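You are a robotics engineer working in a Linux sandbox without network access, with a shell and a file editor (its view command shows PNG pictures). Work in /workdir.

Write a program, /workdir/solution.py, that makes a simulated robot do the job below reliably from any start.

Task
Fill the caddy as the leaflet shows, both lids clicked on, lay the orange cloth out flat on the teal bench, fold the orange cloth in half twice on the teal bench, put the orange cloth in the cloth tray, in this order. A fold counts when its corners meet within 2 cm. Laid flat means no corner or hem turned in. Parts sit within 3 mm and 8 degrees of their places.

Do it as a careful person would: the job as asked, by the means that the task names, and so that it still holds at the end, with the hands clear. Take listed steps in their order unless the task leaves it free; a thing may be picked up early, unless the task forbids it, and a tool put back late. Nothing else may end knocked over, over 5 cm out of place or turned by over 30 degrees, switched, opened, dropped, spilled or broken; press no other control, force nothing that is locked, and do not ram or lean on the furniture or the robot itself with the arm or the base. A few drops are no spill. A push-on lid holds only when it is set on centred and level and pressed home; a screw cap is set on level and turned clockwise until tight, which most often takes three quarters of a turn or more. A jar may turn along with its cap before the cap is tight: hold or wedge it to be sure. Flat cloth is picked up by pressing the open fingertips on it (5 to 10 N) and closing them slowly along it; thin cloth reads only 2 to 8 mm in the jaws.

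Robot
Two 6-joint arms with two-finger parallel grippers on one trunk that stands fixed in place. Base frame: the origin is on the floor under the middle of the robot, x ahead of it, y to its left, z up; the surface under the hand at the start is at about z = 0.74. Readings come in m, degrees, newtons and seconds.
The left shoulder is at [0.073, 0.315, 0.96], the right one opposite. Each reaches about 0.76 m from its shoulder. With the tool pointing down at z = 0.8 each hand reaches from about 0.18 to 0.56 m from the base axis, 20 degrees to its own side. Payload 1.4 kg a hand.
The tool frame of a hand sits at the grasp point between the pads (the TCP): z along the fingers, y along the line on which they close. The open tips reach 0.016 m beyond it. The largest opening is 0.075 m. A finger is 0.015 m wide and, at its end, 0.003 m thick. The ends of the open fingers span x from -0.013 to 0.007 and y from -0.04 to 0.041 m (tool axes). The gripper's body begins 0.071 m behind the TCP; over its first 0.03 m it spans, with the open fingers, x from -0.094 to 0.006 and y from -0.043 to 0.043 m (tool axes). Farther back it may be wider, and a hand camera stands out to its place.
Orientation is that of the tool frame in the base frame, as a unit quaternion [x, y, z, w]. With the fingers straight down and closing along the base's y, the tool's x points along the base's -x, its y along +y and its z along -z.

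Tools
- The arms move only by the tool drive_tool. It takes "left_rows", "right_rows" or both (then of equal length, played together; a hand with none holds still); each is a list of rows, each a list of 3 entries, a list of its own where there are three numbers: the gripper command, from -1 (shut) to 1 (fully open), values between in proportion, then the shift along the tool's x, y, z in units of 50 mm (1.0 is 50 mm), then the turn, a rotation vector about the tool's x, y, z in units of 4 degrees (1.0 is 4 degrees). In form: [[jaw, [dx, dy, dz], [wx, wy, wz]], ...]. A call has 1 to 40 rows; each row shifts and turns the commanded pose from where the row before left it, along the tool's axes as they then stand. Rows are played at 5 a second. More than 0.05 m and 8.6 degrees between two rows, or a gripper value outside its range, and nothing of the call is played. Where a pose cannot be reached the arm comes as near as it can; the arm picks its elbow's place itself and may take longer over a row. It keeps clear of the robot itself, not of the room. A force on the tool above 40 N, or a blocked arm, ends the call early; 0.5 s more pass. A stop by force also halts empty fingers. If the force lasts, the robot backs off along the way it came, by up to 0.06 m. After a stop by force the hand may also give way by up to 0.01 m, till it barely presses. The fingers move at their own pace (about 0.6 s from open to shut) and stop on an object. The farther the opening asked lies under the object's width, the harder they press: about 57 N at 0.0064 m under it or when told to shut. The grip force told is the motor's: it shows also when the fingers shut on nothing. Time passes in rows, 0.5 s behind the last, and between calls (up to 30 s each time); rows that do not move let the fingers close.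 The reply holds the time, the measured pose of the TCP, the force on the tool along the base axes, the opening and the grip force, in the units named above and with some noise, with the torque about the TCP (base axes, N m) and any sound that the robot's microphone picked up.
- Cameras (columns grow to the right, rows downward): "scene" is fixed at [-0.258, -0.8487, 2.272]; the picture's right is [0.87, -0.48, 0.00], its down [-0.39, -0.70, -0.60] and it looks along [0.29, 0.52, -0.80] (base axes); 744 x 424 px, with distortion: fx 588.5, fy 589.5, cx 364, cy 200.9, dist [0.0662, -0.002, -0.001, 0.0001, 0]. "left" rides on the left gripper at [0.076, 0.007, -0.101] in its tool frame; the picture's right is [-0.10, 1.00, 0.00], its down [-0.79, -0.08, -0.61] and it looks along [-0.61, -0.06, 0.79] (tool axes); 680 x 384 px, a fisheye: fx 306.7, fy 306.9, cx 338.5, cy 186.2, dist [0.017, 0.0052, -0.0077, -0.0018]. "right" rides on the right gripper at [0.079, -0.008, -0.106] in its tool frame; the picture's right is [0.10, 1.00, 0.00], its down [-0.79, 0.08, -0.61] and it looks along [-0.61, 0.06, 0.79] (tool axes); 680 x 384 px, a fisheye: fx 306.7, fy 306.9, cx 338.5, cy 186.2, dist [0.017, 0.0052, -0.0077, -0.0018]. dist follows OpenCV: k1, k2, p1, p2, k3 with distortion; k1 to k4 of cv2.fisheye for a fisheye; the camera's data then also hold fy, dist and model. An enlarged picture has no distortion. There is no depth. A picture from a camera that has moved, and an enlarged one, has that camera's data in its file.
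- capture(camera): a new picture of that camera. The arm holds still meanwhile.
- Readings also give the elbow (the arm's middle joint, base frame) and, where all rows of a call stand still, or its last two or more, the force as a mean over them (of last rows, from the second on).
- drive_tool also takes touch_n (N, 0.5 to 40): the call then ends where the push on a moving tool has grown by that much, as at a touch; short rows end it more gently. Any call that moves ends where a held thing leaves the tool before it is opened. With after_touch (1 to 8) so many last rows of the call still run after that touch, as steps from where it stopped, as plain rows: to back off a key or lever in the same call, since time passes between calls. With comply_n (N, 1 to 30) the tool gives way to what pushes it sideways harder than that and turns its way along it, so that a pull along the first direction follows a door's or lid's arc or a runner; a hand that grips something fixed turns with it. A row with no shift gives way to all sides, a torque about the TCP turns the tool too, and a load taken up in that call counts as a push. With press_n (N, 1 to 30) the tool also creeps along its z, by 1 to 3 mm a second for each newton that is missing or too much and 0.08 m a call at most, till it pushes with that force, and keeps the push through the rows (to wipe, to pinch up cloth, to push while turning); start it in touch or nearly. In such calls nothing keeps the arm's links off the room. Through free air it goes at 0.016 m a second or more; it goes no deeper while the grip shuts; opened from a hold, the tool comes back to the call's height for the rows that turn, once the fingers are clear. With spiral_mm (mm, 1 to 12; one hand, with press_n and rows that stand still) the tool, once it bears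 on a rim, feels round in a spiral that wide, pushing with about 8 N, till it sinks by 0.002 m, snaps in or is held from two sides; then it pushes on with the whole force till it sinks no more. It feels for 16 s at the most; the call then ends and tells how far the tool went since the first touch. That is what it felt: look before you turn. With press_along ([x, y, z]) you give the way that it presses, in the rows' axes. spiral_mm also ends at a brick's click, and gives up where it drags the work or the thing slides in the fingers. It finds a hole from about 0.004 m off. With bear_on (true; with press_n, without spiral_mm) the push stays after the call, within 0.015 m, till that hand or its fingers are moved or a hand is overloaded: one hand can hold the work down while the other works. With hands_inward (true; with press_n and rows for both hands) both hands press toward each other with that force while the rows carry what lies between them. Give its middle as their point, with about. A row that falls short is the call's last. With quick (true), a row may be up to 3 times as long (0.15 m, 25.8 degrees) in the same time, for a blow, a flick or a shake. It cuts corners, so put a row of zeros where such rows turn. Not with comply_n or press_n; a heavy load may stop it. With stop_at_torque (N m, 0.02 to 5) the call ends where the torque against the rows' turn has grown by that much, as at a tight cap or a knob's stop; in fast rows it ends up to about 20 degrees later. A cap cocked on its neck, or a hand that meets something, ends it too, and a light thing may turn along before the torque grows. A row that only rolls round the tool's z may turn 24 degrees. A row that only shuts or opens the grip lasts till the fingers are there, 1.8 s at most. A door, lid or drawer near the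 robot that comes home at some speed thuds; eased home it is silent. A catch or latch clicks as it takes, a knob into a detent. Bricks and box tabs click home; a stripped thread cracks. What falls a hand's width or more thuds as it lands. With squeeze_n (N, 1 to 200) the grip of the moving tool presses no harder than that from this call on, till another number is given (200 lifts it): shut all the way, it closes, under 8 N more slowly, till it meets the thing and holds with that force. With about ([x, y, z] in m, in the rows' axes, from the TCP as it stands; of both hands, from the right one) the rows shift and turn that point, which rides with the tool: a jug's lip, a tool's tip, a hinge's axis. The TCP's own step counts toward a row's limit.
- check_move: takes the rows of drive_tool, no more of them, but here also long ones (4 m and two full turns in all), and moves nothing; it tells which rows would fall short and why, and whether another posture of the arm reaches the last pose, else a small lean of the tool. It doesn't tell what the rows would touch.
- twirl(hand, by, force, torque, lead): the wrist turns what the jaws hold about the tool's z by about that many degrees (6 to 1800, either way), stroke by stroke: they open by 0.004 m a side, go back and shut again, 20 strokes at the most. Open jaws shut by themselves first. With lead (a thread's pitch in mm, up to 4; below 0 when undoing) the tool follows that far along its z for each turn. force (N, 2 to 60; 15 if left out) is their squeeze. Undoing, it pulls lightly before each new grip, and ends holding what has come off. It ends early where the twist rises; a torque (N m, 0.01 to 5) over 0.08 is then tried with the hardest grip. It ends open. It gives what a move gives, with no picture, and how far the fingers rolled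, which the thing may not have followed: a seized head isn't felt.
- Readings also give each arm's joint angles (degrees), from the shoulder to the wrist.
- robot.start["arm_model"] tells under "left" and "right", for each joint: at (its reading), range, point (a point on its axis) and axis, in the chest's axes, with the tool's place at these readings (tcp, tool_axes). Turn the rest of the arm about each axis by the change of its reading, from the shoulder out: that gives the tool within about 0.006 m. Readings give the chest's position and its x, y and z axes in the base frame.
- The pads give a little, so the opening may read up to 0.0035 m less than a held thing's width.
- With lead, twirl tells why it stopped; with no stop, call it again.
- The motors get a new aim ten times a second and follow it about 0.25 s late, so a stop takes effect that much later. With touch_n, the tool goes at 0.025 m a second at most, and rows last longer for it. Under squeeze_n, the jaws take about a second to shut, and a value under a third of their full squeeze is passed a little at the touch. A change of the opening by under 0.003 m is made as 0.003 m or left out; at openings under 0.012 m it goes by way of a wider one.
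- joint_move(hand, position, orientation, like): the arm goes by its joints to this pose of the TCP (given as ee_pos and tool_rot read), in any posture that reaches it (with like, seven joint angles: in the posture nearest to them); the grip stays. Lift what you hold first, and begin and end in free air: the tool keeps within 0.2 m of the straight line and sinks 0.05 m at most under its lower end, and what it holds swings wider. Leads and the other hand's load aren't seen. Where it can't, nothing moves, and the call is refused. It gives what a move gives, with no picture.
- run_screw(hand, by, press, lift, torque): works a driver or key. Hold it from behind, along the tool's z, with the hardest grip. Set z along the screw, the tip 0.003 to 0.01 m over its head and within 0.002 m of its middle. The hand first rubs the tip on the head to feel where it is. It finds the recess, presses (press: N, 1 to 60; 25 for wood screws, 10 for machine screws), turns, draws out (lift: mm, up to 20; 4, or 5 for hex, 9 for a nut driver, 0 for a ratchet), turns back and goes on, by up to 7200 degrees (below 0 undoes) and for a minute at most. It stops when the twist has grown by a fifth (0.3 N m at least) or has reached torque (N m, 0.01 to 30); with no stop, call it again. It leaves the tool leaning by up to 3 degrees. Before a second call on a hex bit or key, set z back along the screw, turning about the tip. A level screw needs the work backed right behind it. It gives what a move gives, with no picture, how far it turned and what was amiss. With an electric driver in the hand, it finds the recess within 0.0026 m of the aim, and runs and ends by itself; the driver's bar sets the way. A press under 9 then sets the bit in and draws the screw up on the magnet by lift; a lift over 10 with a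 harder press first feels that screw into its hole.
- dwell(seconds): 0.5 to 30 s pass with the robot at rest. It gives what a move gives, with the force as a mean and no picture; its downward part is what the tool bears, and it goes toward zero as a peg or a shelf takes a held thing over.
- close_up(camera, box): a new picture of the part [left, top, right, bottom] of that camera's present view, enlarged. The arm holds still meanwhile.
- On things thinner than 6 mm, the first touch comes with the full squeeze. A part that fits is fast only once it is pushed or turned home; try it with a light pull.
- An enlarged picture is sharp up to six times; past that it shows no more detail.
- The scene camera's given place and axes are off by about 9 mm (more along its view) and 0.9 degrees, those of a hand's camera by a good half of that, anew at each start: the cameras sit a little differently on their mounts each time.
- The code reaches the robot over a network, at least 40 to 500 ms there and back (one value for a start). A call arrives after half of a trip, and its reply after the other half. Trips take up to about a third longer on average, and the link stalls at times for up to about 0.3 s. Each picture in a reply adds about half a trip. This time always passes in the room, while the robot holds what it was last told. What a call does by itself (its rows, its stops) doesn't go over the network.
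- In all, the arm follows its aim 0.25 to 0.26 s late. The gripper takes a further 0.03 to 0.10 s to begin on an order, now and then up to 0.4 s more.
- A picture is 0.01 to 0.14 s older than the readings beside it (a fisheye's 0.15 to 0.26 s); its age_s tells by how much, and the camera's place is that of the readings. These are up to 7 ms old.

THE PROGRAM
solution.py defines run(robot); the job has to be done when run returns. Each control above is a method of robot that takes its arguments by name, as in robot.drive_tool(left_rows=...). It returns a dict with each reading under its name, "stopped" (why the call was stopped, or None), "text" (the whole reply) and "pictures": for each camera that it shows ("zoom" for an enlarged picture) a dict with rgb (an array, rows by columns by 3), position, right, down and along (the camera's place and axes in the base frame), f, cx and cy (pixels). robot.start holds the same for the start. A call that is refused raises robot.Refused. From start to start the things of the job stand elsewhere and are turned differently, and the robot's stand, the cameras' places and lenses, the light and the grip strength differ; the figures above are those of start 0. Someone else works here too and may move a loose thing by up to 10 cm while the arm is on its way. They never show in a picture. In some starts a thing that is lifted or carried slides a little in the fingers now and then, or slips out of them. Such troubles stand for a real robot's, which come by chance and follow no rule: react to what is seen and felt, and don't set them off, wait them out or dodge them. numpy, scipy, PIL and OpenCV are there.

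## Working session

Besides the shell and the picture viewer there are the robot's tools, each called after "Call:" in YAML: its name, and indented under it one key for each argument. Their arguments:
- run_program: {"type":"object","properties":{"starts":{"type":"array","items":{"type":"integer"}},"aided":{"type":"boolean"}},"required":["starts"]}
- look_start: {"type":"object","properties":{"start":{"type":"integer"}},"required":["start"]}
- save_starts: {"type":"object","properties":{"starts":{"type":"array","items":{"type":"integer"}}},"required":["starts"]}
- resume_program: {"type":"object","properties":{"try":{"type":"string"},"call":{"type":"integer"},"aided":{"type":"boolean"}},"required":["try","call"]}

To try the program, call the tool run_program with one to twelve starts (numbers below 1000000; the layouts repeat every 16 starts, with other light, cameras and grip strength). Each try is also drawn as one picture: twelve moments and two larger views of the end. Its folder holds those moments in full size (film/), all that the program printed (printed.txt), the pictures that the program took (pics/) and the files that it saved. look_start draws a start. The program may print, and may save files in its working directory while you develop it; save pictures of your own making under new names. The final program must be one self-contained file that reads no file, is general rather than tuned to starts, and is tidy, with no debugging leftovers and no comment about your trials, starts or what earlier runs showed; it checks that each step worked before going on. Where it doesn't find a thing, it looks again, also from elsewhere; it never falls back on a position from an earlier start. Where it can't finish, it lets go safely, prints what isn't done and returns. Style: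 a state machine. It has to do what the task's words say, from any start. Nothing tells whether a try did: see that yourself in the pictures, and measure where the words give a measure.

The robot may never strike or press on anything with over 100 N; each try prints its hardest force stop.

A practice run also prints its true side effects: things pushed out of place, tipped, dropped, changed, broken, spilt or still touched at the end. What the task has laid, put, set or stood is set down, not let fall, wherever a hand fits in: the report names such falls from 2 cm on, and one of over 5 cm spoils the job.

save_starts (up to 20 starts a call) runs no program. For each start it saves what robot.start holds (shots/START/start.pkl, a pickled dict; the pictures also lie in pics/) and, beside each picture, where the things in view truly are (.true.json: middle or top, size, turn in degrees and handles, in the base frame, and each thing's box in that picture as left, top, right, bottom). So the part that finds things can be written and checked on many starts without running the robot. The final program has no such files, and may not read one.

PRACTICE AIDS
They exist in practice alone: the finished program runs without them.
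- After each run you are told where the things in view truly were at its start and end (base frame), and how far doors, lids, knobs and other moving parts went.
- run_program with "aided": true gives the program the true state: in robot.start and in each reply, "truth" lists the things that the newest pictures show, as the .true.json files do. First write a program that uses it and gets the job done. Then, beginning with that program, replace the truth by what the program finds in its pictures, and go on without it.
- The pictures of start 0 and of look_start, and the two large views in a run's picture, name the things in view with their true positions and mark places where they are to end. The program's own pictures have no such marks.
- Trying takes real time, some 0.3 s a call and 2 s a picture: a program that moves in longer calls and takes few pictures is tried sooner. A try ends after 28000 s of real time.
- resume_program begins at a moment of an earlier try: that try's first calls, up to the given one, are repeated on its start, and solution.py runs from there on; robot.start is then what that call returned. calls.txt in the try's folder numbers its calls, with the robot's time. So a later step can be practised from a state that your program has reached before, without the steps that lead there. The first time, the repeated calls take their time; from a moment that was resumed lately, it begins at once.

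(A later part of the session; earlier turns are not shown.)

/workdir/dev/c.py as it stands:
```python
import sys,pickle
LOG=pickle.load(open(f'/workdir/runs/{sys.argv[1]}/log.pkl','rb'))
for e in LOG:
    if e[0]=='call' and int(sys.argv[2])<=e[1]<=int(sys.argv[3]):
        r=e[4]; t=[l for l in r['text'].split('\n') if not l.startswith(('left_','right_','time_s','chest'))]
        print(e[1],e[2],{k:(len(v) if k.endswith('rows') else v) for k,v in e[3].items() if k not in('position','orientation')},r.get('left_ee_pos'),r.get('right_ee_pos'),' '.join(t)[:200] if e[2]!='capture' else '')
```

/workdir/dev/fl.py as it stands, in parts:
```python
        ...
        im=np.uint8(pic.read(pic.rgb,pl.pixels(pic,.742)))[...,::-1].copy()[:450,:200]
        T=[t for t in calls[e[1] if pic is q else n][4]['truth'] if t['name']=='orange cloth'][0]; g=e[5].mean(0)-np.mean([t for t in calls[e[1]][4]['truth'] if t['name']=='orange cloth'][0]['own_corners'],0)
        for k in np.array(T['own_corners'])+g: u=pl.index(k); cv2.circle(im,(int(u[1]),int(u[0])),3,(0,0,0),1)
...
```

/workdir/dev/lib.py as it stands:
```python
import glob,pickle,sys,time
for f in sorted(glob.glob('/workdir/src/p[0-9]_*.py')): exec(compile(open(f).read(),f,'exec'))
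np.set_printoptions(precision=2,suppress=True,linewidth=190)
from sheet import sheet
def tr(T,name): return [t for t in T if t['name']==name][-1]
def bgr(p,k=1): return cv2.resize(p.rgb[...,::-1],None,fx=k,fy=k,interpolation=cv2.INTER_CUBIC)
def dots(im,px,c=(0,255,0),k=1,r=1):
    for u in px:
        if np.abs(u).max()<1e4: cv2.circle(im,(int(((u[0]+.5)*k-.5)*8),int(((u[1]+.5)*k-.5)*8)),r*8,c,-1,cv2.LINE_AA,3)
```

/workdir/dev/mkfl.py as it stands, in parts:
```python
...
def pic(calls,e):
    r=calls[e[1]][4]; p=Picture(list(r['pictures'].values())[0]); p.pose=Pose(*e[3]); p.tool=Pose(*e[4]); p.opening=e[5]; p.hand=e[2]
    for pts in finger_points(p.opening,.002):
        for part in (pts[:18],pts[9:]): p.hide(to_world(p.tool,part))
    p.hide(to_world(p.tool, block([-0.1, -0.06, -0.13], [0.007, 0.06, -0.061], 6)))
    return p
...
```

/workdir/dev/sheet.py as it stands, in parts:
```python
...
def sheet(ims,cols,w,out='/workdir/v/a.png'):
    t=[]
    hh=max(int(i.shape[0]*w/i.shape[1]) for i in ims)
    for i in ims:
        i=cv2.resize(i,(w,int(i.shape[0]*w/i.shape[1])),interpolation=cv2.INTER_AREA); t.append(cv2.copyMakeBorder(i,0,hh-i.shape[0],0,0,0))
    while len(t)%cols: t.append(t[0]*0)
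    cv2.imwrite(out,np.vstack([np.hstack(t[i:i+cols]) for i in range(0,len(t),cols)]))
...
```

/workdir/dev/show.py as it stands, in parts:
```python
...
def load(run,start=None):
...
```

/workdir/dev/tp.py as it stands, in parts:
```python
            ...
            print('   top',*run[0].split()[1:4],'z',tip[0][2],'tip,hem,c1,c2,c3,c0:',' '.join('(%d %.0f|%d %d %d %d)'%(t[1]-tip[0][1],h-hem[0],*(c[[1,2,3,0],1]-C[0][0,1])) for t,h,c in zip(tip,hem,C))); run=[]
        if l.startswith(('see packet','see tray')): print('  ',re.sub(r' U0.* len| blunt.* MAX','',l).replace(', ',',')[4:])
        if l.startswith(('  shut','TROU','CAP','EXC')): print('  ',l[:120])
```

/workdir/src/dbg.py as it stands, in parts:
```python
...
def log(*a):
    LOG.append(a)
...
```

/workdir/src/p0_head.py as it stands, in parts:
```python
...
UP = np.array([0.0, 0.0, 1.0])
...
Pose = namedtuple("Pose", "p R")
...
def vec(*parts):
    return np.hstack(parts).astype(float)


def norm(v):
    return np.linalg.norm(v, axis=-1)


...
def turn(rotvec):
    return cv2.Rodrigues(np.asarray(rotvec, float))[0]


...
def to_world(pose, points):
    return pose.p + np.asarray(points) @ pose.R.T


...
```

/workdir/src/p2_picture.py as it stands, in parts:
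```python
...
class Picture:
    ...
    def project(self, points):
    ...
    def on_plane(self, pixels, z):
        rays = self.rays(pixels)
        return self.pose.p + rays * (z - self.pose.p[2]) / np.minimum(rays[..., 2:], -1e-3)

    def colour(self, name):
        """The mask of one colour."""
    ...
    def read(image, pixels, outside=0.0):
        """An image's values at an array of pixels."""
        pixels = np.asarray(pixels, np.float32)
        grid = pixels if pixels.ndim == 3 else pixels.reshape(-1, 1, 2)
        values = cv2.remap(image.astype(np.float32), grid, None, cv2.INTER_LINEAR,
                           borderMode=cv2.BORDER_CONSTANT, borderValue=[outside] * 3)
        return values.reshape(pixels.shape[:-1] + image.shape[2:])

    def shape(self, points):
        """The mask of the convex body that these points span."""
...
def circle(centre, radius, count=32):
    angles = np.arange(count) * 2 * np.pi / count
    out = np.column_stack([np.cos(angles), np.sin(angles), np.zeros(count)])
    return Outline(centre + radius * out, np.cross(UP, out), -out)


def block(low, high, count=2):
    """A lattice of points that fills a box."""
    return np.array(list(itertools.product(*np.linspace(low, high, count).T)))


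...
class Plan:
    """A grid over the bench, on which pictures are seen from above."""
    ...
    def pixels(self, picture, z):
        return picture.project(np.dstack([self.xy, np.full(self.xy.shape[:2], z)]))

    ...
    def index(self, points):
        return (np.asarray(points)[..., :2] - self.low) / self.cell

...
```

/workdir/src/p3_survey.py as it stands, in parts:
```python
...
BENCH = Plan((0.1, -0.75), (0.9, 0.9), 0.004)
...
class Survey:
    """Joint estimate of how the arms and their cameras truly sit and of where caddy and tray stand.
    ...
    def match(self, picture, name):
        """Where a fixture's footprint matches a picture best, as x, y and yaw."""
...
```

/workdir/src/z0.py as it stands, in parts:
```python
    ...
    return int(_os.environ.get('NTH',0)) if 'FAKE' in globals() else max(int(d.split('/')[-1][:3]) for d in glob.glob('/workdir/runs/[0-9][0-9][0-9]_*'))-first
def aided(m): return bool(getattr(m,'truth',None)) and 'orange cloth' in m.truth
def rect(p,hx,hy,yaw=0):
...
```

View /workdir/runs/105_start98/film.png

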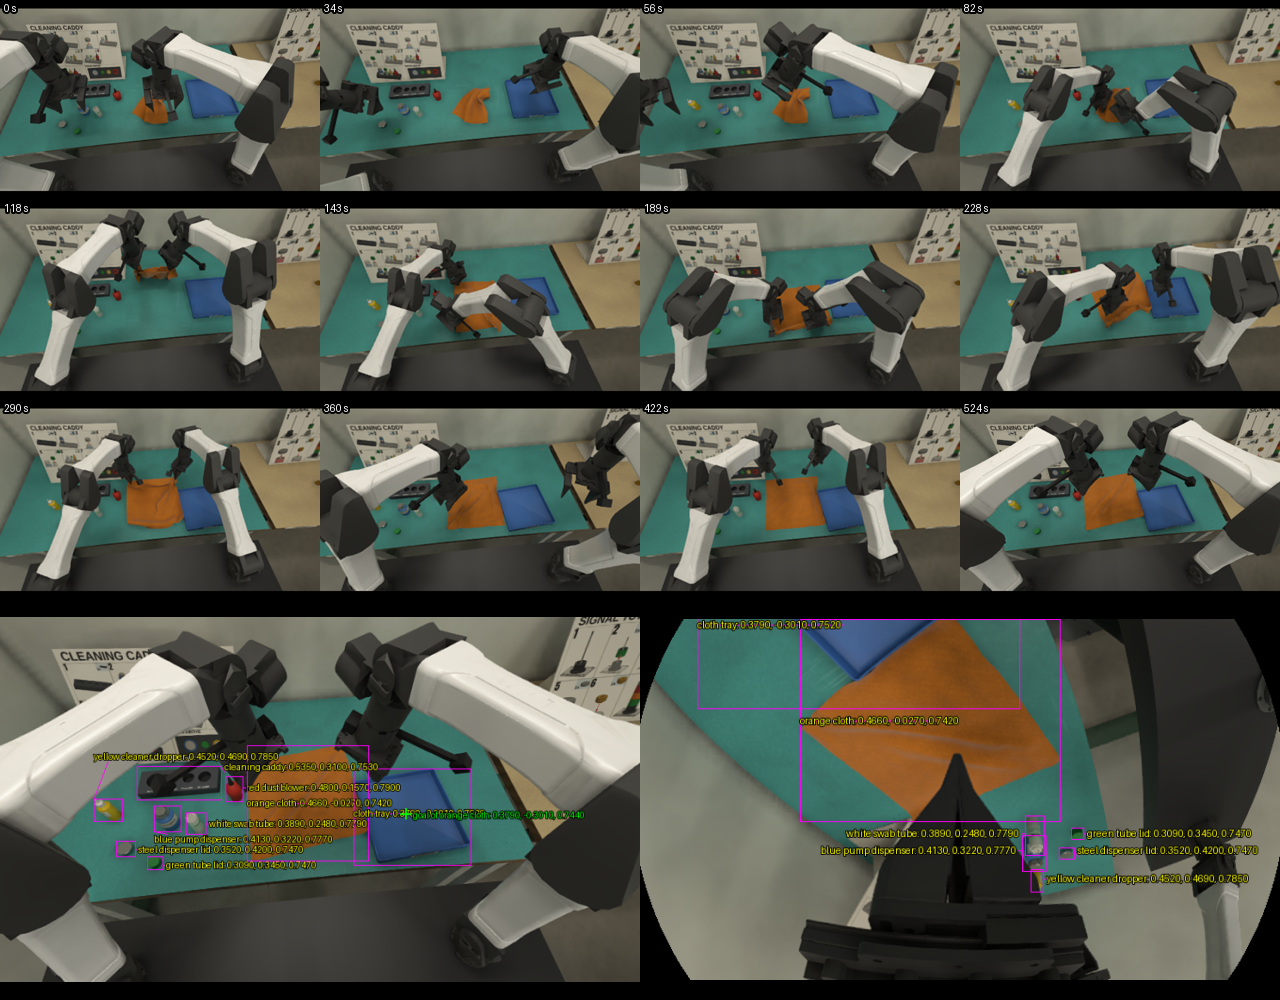

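```bash
cd /workdir/dev; python3 - <<'E'
import pickle
LOG=pickle.load(open('/workdir/runs/105_start98/log.pkl','rb')); last=None
for e in LOG:
    if e[0]=='call':
        T=[t for t in e[4].get('truth',[]) if t['name']=='cloth tray']
        if T:
            k=(T[0].get('top') or T[0]['centre'])[:2],T[0]['yaw']
            if k!=last: print(e[1],e[4].get('time_s'),k); last=k
        if e[4].get('stopped'): print(e[1],e[4]['stopped'][:200])
E
python3 c.py 105_start98 66 80 | sed -E 's/(left|right) joints allow[^]]*\]//g' | cut -c1-260; cat ../src/p3_survey.py | sed -n 1,213p
```

```text
1 2.6 ([0.435, -0.35], -90.0)
46 stopped in row 5 (left hand): the held thing left the tool; the commanded pose is now the measured one
109 239.1 ([0.382, -0.299], -86.0)
110 241.0 ([0.38, -0.296], -86.0)
147 322.0 ([0.379, -0.3], -85.0)
161 339.9 ([0.379, -0.301], -85.0)
163 stopped in row 12 (right hand): the force on the tool passed its limit at 40 N (the readings are from after the stop); the commanded pose is now the measured one
167 351.6 ([0.379, -0.302], -85.0)
239 495.3 ([0.379, -0.301], -85.0)
66 drive_tool {'left_rows': 3, 'right_rows': 3} [0.5516, 0.0716, 0.8048] [0.2865, 0.0468, 0.823]   head pan, tilt: [-6.5, 58.3]
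67 drive_tool {'left_rows': 8, 'right_rows': 8} [0.5676, 0.0431, 0.7807] [0.3001, 0.0626, 0.7769]   head pan, tilt: [-6.5, 58.3]
68 drive_tool {'left_rows': 2, 'right_rows': 2} [0.5648, 0.038, 0.7784] [0.3019, 0.0651, 0.7771]   head pan, tilt: [-6.5, 58.3]
69 drive_tool {'left_rows': 2, 'right_rows': 2} [0.561, 0.0424, 0.771] [0.2986, 0.0664, 0.7754]   head pan, tilt: [-6.5, 58.3]
70 drive_tool {'left_rows': 6, 'right_rows': 6} [0.5609, 0.0382, 0.7612] [0.2996, 0.0647, 0.7656]   head pan, tilt: [-6.5, 58.3]
71 drive_tool {'left_rows': 3, 'right_rows': 3} [0.5605, 0.0382, 0.7595] [0.2978, 0.0632, 0.7622]   head pan, tilt: [-6.5, 58.3]
72 drive_tool {'left_rows': 12, 'right_rows': 12} [0.5446, 0.0375, 0.7583] [0.3064, 0.0558, 0.7619]   head pan, tilt: [-6.5, 58.3]
73 drive_tool {'left_rows': 2, 'right_rows': 2} [0.5446, 0.0375, 0.7583] [0.3064, 0.0558, 0.7619]   head pan, tilt: [-6.5, 58.3]
74 drive_tool {'left_rows': 34, 'right_rows': 34} [0.4319, 0.0617, 1.0817] [0.4324, -0.155, 1.0793]   head pan, tilt: [-6.5, 58.3]
75 drive_tool {'left_rows': 3, 'right_rows': 3} [0.4339, 0.0661, 1.0755] [0.4327, -0.1578, 1.0744]   head pan, tilt: [-6.5, 58.3]
76 drive_tool {'left_rows': 40, 'right_rows': 40} [0.4698, 0.0598, 0.9003] [0.4667, -0.1515, 0.8934]   head pan, tilt: [-6.5, 58.3]
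77 drive_tool {'left_rows': 22, 'right_rows': 22} [0.3054, 0.0554, 0.7795] [0.2969, -0.155, 0.7795]   head pan, tilt: [-6.5, 58.3]
78 drive_tool {'left_rows': 4, 'right_rows': 4} [0.3049, 0.0553, 0.7797] [0.2971, -0.1562, 0.7796]   head pan, tilt: [-6.5, 58.3]
79 drive_tool {'left_rows': 7, 'right_rows': 7} [0.3088, 0.0559, 0.851] [0.2964, -0.1578, 0.8481]   head pan, tilt: [-6.5, 58.3]
80 drive_tool {'left_rows': 2, 'right_rows': 2} [0.3127, 0.0531, 0.8843] [0.2979, -0.1567, 0.8822]   head pan, tilt: [-6.5, 58.3]


# ---------------------------------------------------- calibration and fixtures

Fixture = namedtuple("Fixture", "index half height colour contrast holes")
HOLES = {"dispenser": (0.004, 0.0638, 0.02275), "tube": (0.004, 0.0159, 0.01375),
         "dropper": (0.004, -0.024, 0.01575), "blower": (0.004, -0.0679, 0.01775)}
FIXTURES = {"caddy": Fixture(38, (0.037, 0.105), 0.026, "dark", (-0.3, 1.0, 0.0), list(HOLES.values())),
            "tray": Fixture(41, (0.1168, 0.1168), 0.023, "blue", (0.0, 1.0, -0.28), [])}
ARM_MEAN = vec(np.zeros(12), np.radians([3.0, -0.4]), np.zeros(5))
ARM_SPREAD = vec([0.005] * 3, np.radians([0.3] * 3), np.radians([0.4, 0.4, 0.9, 2.6, 1.4, 1.2, 3.5, 0.4]),
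                 [0.007, 0.004, 0.003], np.radians([0.3, 0.3]))
PICTURE_SPREAD = vec([0.0006] * 3, np.radians([0.15] * 3))
FIXTURE_SPREAD = vec(0.02, 0.02, 0.2)
REACHES = (9, 7, 5, 4, 3, 2, 1.5, 1.5)
SURPRISE = 50
BENCH = Plan((0.1, -0.75), (0.9, 0.9), 0.004)


def box_outline(fixture, eye):
    """The silhouette of a fixture, in its own axes, as seen from a point."""
    corners = [vec(a * fixture.half[0], b * fixture.half[1], 0) for a, b in ((1, 1), (-1, 1), (-1, -1), (1, -1))]
    outward = [towards(angle) for angle in (90, 180, 270, 0)]
    facing = [(eye - corner) @ out > 0 for corner, out in zip(corners, outward)]
    top, spare, parts = UP * fixture.height, 0.003 if fixture.holes else 0.015, []
    for i, corner in enumerate(corners):
        lift, inward = (0, UP) if facing[i] else (top, -outward[i])
        parts.append(segment(corner + lift, corners[(i + 1) % 4] + lift, inward, 0.005, spare))
        if fixture.holes and facing[i] != facing[i - 1]:
            parts.append(segment(corner, corner + top, -outward[i - 1 if facing[i] else i], 0.005))
    return joined(parts)


def finger_outline():
    """The silhouette of the open fingers from the hand's camera, in tool axes."""
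    pad = OPEN / 2
    corners = np.array([(-0.038, pad, -0.0297), (-0.0072, pad, TIP), (0.006, pad, TIP), (0.006, 0.0404, TIP),
                        (0.006, 0.0452, -0.012), (0.006, 0.0567, -0.0397)])
    inward = np.array([(1, 0, 0), (0, 0, -1), (0, 0, -1), (0, -1, 0), (0, -1, 0)], float)
    return joined([segment(a * mirror, b * mirror, way * mirror, 0.0015, 0.001)
                   for mirror in ([1, 1, 1], [1, -1, 1]) for a, b, way in zip(corners, corners[1:], inward)])


class Survey:
    """Joint estimate of how the arms and their cameras truly sit and of where caddy and tray stand.

    For each arm the state holds the camera's shift and turn on its mount and the errors of the joints;
    for each fixture it holds x, y and yaw.
    """

    def __init__(self, arms):
        self.first = {arm: 19 * i for i, arm in enumerate(arms)}
        self.state = vec(ARM_MEAN, ARM_MEAN, np.zeros(6))
        self.spread = np.diag(vec(ARM_SPREAD, ARM_SPREAD, FIXTURE_SPREAD, FIXTURE_SPREAD) ** 2)
        self.known = set()
        self._share()

    def pose_of(self, name, state=None):
        x, y, yaw = (self.state if state is None else state)[FIXTURES[name].index:][:3]
        return Pose(vec(x, y, BENCH_Z), turn(UP * yaw))

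    def loosen(self, name, share):
        """Allow for a fixture having been nudged."""
        part = slice(FIXTURES[name].index, FIXTURES[name].index + 3)
        self.spread[part, part] += np.diag((FIXTURE_SPREAD * share) ** 2)

    def _aim(self, picture, state):
        """Give a picture the poses of its tool and its camera; the last six values are its own error."""
        arm, own = picture.arm, state[self.first[picture.arm]:][:19]
        tool = arm.true_pose(picture.q, own[6:])
        picture.tool = Pose(tool.p + state[-6:-3], turn(state[-3:]) @ tool.R)
        picture.pose = Pose(to_world(picture.tool, picture.mount.p + own[:3]),
                            picture.tool.R @ turn(own[3:6]) @ picture.mount.R)

    def adopt(self, picture, arm):
        """Pose a fresh picture by the calibration and mask the gripper in it."""
        read = arm.chain.forward(arm.q)
        picture.arm, picture.q = arm, arm.q
        picture.mount = Pose(to_local(read, picture.pose.p), read.R.T @ picture.pose.R)
        self._aim(picture, vec(self.state, np.zeros(6)))
        picture.unmasked, picture.opening = picture.clear, arm.width
        self._mask(picture)
        return picture

    def _mask(self, picture):
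        picture.clear = picture.unmasked.copy()
        doubt = np.sqrt(np.diag(self.spread)[self.first[picture.arm]:][:3].mean())
        for points in finger_points(picture.opening, 0.001 + doubt):
            for part in (points[:18], points[9:]):
                picture.hide(to_world(picture.tool, part))
        picture.hide(to_world(picture.tool, block([-0.1, -0.06, -0.13], [0.007, 0.06, -0.062 + doubt], 6)))

    def _slopes(self, picture, edges, name, state):
        """How the edges' misses depend on the state."""
        arm, first, g = picture.arm, self.first[picture.arm], edges.slopes
        slopes = np.zeros((len(g), len(state)))
        swivel = np.cross(edges.points - picture.pose.p, g)
        slopes[:, first:first + 6] = -np.hstack([g @ picture.tool.R, swivel @ picture.tool.R])
        if name is not None:
            twist = -np.hstack([g, np.cross(edges.points - picture.tool.p, g)])
            slopes[:, first + 6:first + 19] = twist @ arm.error_jacobian(picture.q)
            slopes[:, -6:] = twist
            index = FIXTURES[name].index
            slopes[:, index:index + 2] = g[:, :2]
            slopes[:, index + 2] = np.cross(edges.points - self.pose_of(name, state).p, g)[:, 2]
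        return slopes

    def _prior(self):
        return vec(self.state, np.zeros(6)), block_diag(np.linalg.inv(self.spread), np.diag(PICTURE_SPREAD ** -2))

    def _accept(self, picture, state, information):
        self.state, self.spread = state[:-6], np.linalg.inv(information)[:-6, :-6]
        self._aim(picture, state)
        self._share()

    def _share(self):
        for arm, first in self.first.items():
            arm.errors = self.state[first + 6:first + 19]

    def observe_fingers(self, picture):
        """Refine a camera's place on its mount by the open fingers. False if they were not made out."""
        mean, information = self._prior()
        state, green, picture.clear = mean.copy(), picture.mix(0, 1, 0), picture.unmasked
        for reach in (40, 25, 15, 9, 5, 3, 2, 1.5):
            self._aim(picture, state)
            edges = picture.edges(green, placed(picture.tool, finger_outline()), reach, 3)
            slopes = self._slopes(picture, edges, None, state)
            step, total = robust_step(edges.misses, slopes, state - mean, information, reach / 3, 0.4 * reach)
            state += step
        found = np.sum(np.abs(edges.misses + slopes @ step) < 0.6) > 0.75 * len(finger_outline().points)
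        self._accept(picture, *((state, total) if found else (mean, information)))
        self._mask(picture)
        return found

    def match(self, picture, name):
        """Where a fixture's footprint matches a picture best, as x, y and yaw."""
        fixture = FIXTURES[name]
        inside = picture.colour(fixture.colour).astype(np.float32)
        body, teal = (BENCH.view(picture, image, BENCH_Z + fixture.height / 2)
                      for image in (inside, picture.colour("teal")))
        size = int((np.hypot(*fixture.half) + 0.04) / BENCH.cell)
        grid = np.moveaxis(np.indices((2 * size + 1,) * 2) - size, 0, -1) * BENCH.cell
        best = (-np.inf, None)
        for yaw in np.radians(np.arange(-90, 90, 3) if fixture.holes else np.arange(-45, 45, 3)):
            beyond = (np.abs(grid @ turn(UP * yaw)[:2, :2]) - fixture.half).max(-1)
            core, rim = np.float32(beyond < 0), np.float32((beyond > 0.004) & (beyond < 0.03))
            core, rim = core / core.sum(), rim / rim.sum()
            score = (cv2.filter2D(body, -1, core - rim, borderType=cv2.BORDER_CONSTANT)
                     + cv2.filter2D(teal, -1, 0.7 * rim - core, borderType=cv2.BORDER_CONSTANT))
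            cell = np.unravel_index(score.argmax(), score.shape)
            if score[cell] > best[0]:
                best = score[cell], vec(BENCH.place(cell), yaw)
        return best[1] if best[0] > 0.6 else None

    def _fit(self, picture, name, mean, information, start, reaches, least=110):
        """Fit the state to a fixture's edges; gives the share of the edges that agree, state and information."""
        fixture, state = FIXTURES[name], start.copy()
        contrast, green = picture.mix(*fixture.contrast), picture.mix(0, 1, 0)
        for reach in reaches:
            self._aim(picture, state)
            pose = self.pose_of(name, state)
            outline = box_outline(fixture, to_local(pose, picture.pose.p))
            found = [picture.edges(contrast, placed(pose, outline), reach * picture.zoom, 1.5)]
            if fixture.holes and reach < 6:
                rims = joined([circle(vec(x, y, fixture.height), radius) for x, y, radius in fixture.holes])
                found.append(picture.edges(green, placed(pose, rims), reach * picture.zoom, 1.0))
            misses = np.hstack([edges.misses for edges in found]) / picture.zoom
            slopes = np.vstack([self._slopes(picture, edges, name, state) for edges in found]) / picture.zoom
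            step, total = robust_step(misses, slopes, state - mean, information, reach / 3, 0.25 * reach)
            state += step
        agree = np.sum(np.abs(misses + slopes @ step) < 0.6)
        if (state - mean) @ information @ (state - mean) > SURPRISE:
            agree = 0
        return agree / max(sum(edges.tried for edges in found), least), state, total

    def observe(self, picture, name, search=True):
        """Refine the state by a fixture that a picture shows. False if it was not made out."""
        before, fits = (picture.tool, picture.pose), []
        if name in self.known:
            mean, information = self._prior()
            fits.append(self._fit(picture, name, mean, information, mean, REACHES, 40))
            picture.tool, picture.pose = before
        place = self.match(picture, name) if search and not (fits and fits[0][0] > 0.8) else None
        if place is not None:
            period = 2 * np.pi if FIXTURES[name].holes else np.pi / 2
            for yaw in np.arange(place[2], place[2] + period - 0.1, np.pi):
                yaw += period * np.round((self.state[FIXTURES[name].index + 2] - yaw) / period)
                fits.append(self._refit(picture, name, vec(place[:2], yaw)))
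            picture.tool, picture.pose = before
        share, state, information = max(fits, key=lambda fit: fit[0], default=(0, None, None))
        if share < (0.65 if name in self.known else 0.8):
            return False
        self._accept(picture, state, information)
        self.known.add(name)
        return True

    def _refit(self, picture, name, place):
        """Fit from a place found anew: as the calibration's error if that explains it, else as a move."""
        part = slice(FIXTURES[name].index, FIXTURES[name].index + 3)
        mean, information = self._prior()
        free_mean, free = mean.copy(), self.spread.copy()
        free_mean[part], free[part, :], free[:, part] = place, 0, 0
        free[part, part] = np.diag(FIXTURE_SPREAD ** 2)
        free_information = information.copy()
        free_information[:-6, :-6] = np.linalg.inv(free)
        _, state, total = moved = self._fit(picture, name, free_mean, free_information, free_mean, REACHES)
        if name not in self.known:
            return moved
        state = state - np.linalg.solve(total - free_information + information,
                                        information @ (state - mean) - free_information @ (state - free_mean))
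        if (state - mean) @ information @ (state - mean) > SURPRISE:
            return moved
        return self._fit(picture, name, mean, information, state, REACHES[2:])
```

```bash
cd /workdir/dev; python3 - <<'E'
import pickle,re
LOG=pickle.load(open('/workdir/runs/105_start98/log.pkl','rb'))
for e in LOG:
    if e[0]=='call' and 98<=e[1]<=113:
        r=e[4]; T=[(t.get('top') or t['centre'])[:2] for t in r.get('truth',[]) if t['name']=='cloth tray']
        print(e[1],e[2],len(e[3].get('right_rows',[])),r.get('time_s'),r.get('left_ee_pos'),r.get('right_ee_pos'),r.get('right_force'),T[:1],re.findall(r'heard.*|.*leant.*',r['text']))
E
cat ../runs/105_start98/printed.txt | head; ls ../runs/105_start98 | head -20; grep -v "^$" ../runs/105_start98/calls.txt | sed -n 104,110p | cut -c1-200
```

```text
98 capture 0 None None None None [[0.435, -0.35]] []
99 capture 0 None None None None [[0.435, -0.35]] []
100 drive_tool 1 224.9 [0.3918, 0.0742, 1.0046] [0.4058, -0.1732, 1.0219] [2.7, 0.1, 0.8] [[0.435, -0.35]] []
101 capture 0 None None None None [[0.435, -0.35]] []
102 capture 0 None None None None [[0.435, -0.35]] []
103 drive_tool 10 228.1 [0.3132, -0.0055, 0.8588] [0.3853, -0.2469, 0.8663] [3.4, 1.1, 0.0] [[0.435, -0.35]] []
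104 drive_tool 3 229.2 [0.3124, -0.0055, 0.8195] [0.3825, -0.2429, 0.8195] [0.2, 0.0, 1.3] [[0.435, -0.35]] []
105 drive_tool 8 231.4 [0.3155, -0.0099, 0.7712] [0.3909, -0.2461, 0.7692] [-0.3, 1.0, 2.7] [[0.435, -0.35]] []
106 drive_tool 2 232.4 [0.3127, -0.0071, 0.7692] [0.3907, -0.2436, 0.7703] [4.1, 0.9, -1.2] [[0.435, -0.35]] []
107 drive_tool 6 234.2 [0.3125, -0.007, 0.7588] [0.3875, -0.2441, 0.7607] [-1.6, -0.3, 5.3] [[0.435, -0.35]] []
108 drive_tool 3 235.4 [0.3124, -0.0069, 0.7583] [0.3873, -0.2436, 0.7603] [-0.6, 0.4, 9.3] [[0.435, -0.35]] []
109 drive_tool 14 239.1 [0.3022, 0.0711, 0.7592] [0.3106, -0.1882, 0.7612] [5.8, -2.8, 3.2] [[0.382, -0.299]] []
110 drive_tool 6 241.0 [0.3047, 0.0691, 0.8112] [0.3102, -0.1857, 0.8134] [0.5, -0.2, -2.2] [[0.38, -0.296]] []
111 drive_tool 5 242.6 [0.3056, 0.0687, 0.883] [0.3117, -0.1856, 0.8843] [0.1, -0.5, -1.5] [[0.38, -0.296]] []
112 drive_tool 13 245.9 [0.3294, 0.0651, 1.0196] [0.3311, -0.1621, 1.0175] [0.1, -0.6, -1.6] [[0.38, -0.296]] []
113 capture 0 None None None None [[0.38, -0.296]] []
spread_cloth: the cloth is not in the fingers
calls.txt
ck102.pkl
ck117.pkl
ck139.pkl
ck155.pkl
ck177.pkl
ck193.pkl
ck209.pkl
ck230.pkl
ck246.pkl
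ck32.pkl
ck38.pkl
ck64.pkl
ck86.pkl
film
film.png
log.pkl
pics
printed.txt
say.txt
104 229.2 s drive_tool
105 231.4 s drive_tool
106 232.4 s drive_tool
107 234.2 s drive_tool
108 235.4 s drive_tool
109 239.1 s drive_tool
110 241.0 s drive_tool
```

```bash
cd /workdir/dev; cat > t95.py <<'E'
from mkfl import *
LOG=pickle.load(open('/workdir/runs/105_start95/log.pkl','rb')); calls={e[1]:e for e in LOG if e[0]=='call'}; ims=[]
for e in LOG:
    if e[0]=='look' and e[1]<14 and e[2]=='left':
        p=pic(calls,e); sv=Survey([]); pl=sv.match(p,'caddy'); print(e[1],p.tool.p,pl)
        im=bgr(p); m=bgr(p); m[p.colour('dark')]=(255,0,255); m[p.colour('teal')]=(0,255,255)
        if pl is not None: dots(im,p.project(to_world(Pose(vec(pl[:2],.753),turn(UP*pl[2])),block([-.037,-.105,0],[.037,.105,0],6))))
        ims+=[im,m]
sheet(ims,2,600)
E
python3 t95.py
```

```text
2 [0.28 0.3  1.  ] [ 0.4   0.78 -1.47]
5 [0.37 0.67 0.96] [0.22 0.84 1.2 ]
9 [0.28 0.3  1.  ] [ 0.53  0.36 -0.21]
12 [0.28 0.4  0.99] [ 0.85  0.07 -0.05]
```

View /workdir/v/a.png

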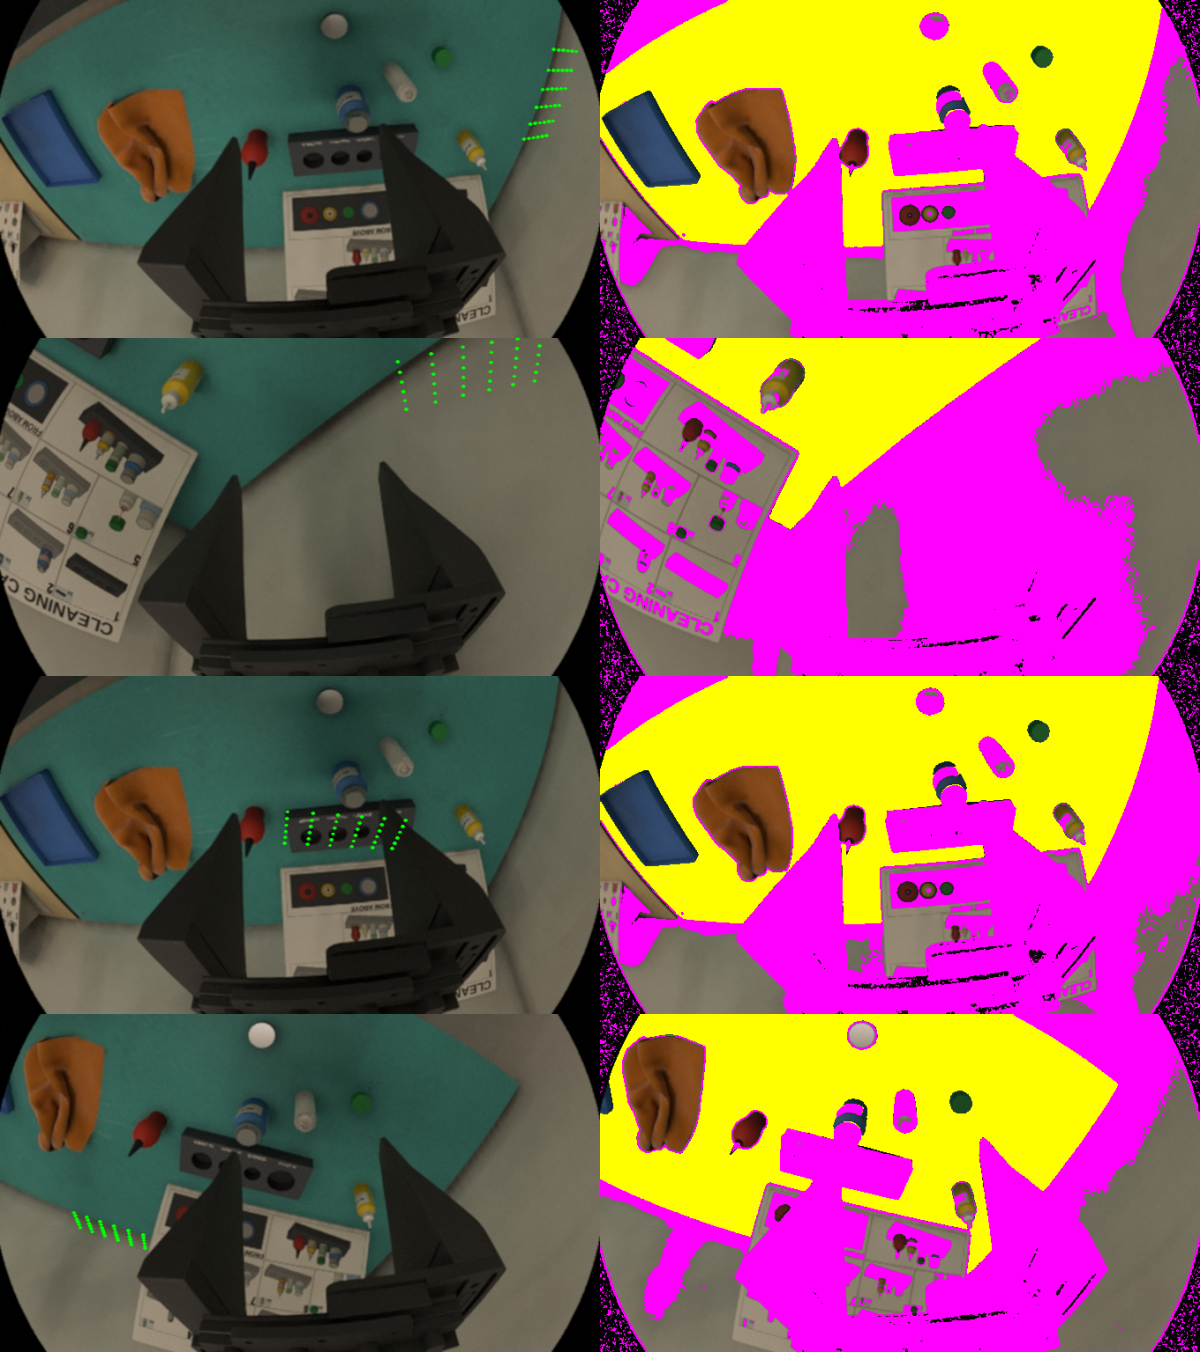

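```bash
cd /workdir/src; python3 - <<'E'
s=open('p3_survey.py').read()
a='''        size = int((np.hypot(*fixture.half) + 0.04) / BENCH.cell)
'''
b='''        bench = cv2.findNonZero(cv2.erode(np.uint8(teal > 0.5), None, iterations=2))
        if bench is None:
            return None
        body *= cv2.dilate(cv2.fillConvexPoly(np.zeros_like(body), cv2.convexHull(bench), 1), None, iterations=2)
'''
assert a in s; open('p3_survey.py','w').write(s.replace(a,b+a))
E
cd ../dev; cat > mkfirst.py <<'E'
from mkfl import *
d=sys.argv[1]; LOG=pickle.load(open(d+'/log.pkl','rb')); calls={e[1]:e for e in LOG if e[0]=='call'}; out=''
T={t['name']:t for e in LOG if e[0]=='call' and e[1]<30 for t in e[4].get('truth',[])}
for e in [e for e in LOG if e[0]=='look'][:14]:
    p=pic(calls,e); n='caddy' if e[2]=='left' else 'tray'; pl=Survey([]).match(p,n); t=T['cleaning caddy' if n=='caddy' else 'cloth tray']; t=(t.get('centre') or t['top'])[:2]
    out+=' %s%s'%(n[0],'-' if pl is None else round(norm(pl[:2]-t)*100))
print(d[-11:],out)
E
time (for d in ../runs/10[45]_start*; do python3 mkfirst.py $d; done)
```

```text
104_start64  c1 t4 c0 t2 c0 t1 c1 t2 c2 c0 t2 t2 t2 c0
104_start65  c2 t4 c3 c1 t2 c1 t3 c1 t2 c1 t3 t2 t2 c1
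104_start66  c1 t0 c1 c0 c1 c0 t1 c1 t1 c1 t1 c1 t0 t0
104_start67  c3 t1 c1 t1 c1 t1 c1 t1 c1 t1 t1 t1 c1 c1
104_start68  c1 t1 c1 t1 c0 t1 c1 t2 c1 c0 t1 t1 t1 c1
104_start69  c2 t2 c1 t1 c1 t1 c1 t1 c2 t1 t1 t1 c1 c1
104_start70  c4 t2 c5 c2 t1 c2 t1 c2 t2 c3 t1 t1 t1 c2
104_start71  c6 t3 c4 c1 t1 c1 t1 c2 t2 c1 t1 t1 t1 c1
104_start72  c2 t3 c2 c1 t2 c1 t2 c1 t2 c1 c1 t2 t2 t2
104_start73  c3 t2 c3 c1 t1 c1 t2 c1 t2 c1 t2 t2 t1 c1
104_start74  c1 t2 c1 t1 c1 t1 c1 t1 c1 t1 t1 t1 c1 c1
104_start75  c3 t1 c0 t1 c0 t0 c1 t2 c1 t1 t1 t2 c0 c0
05_start100  c1 t1 c0 t1 c0 t1 c1 t2 c1 c0 t1 t1 t1 c1
05_start104  c1 t3 c1 c0 t2 c1 t2 c1 t2 c1 c0 t2 t2 t2
05_start108  c1 t1 c1 t0 c1 t1 c1 t2 c1 t1 t1 t1 c1 c1
05_start111  c3 t0 c3 c3 c1 t0 c1 t1 c1 t0 c1 t1 t1 t0
105_start80  c1 t3 c0 t2 c0 t2 c1 t2 c2 c0 t2 t2 t2 c0
105_start82  c0 t0 c2 c2 c1 c0 t1 c1 t1 c1 t1 c1 t0 t0
105_start84  c1 t2 c1 t1 c0 t1 c1 t1 c0 c1 t1 t1 t1 c0
105_start88  c3 t3 c1 t2 c1 t2 c1 t2 c1 c1 t2 t2 t2 c0
105_start92  c2 t1 c1 t0 c1 t1 c0 t1 c1 t1 t1 t1 c1 c1
105_start95  c3 t2 c30 t0 c4 t0 c3 c3 c1 t0 c1 t1 c1 t0
105_start96  c2 t3 c0 t2 c0 t2 c1 t2 c2 c0 t2 t2 t2 c0
105_start98  c1 t0 c0 t0 c0 t1 c1 t1 c2 t0 t0 t1 c0 c1
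real	2m19.759s
user	2m19.898s
sys	0m3.628s
```

```bash
cd /workdir/dev; cat > fv3.py <<'E'
from mkfl import *
import subprocess,re
if len(sys.argv)>2:
    for a in sys.argv[1:]: subprocess.run(['python3','fv3.py',a])
    ims=[cv2.imread('/tmp/f_%s.png'%a) for a in sys.argv[1:]]; w=max(i.shape[1] for i in ims)
    cv2.imwrite('/workdir/v/a.png',np.vstack([np.pad(i,((0,0),(0,w-i.shape[1]),(0,0))) for i in ims])); sys.exit()
run,s=sys.argv[1].split(':'); LOG=pickle.load(open(f'/workdir/runs/{run}_start{s}/log.pkl','rb')); calls={e[1]:e for e in LOG if e[0]=='call'}; looks={e[1]:e for e in LOG if e[0]=='look'}
ns=[int(e[1].split()[1]) for e in LOG if e[0]=='say' and e[1].startswith('  far')]; ns=[n for n in ns if n<ns[0]+20]
sp=[int(e[1].split()[2]) for e in LOG if e[0]=='say' and e[1].startswith('see packet')][0]
ns=[ns[0],ns[-1]]+[n for n in looks if sp-2<n<=sp]
T=lambda n:np.array([t for t in calls[n][4]['truth'] if t['name']=='orange cloth'][0]['own_corners'])
c=T(ns[-1]).mean(0)[:2]; pl=Plan(c-[.19,.2],c+[.09,.06],.0009); row=[]
for n in ns:
    p=pic(calls,looks[n]); im=np.uint8(np.clip(p.read(p.rgb,pl.pixels(p,.746))*1.5,0,255))[...,::-1].copy()[:310,:288]
    for k in T(n): u=pl.index(p.on_plane(p.project(k),.746)); cv2.circle(im,(int(u[1]),int(u[0])),2,(0,0,0),1)
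    im=im[::-1,::-1].copy(); cv2.putText(im,f'{sys.argv[1]}:{n}',(3,12),0,.42,(0,255,255),1); row.append(im)
cv2.imwrite('/tmp/f_%s.png'%sys.argv[1],np.hstack(row))
E
python3 fv3.py 105:111 104:71 105:95 105:104
```

```text
(no output)
```

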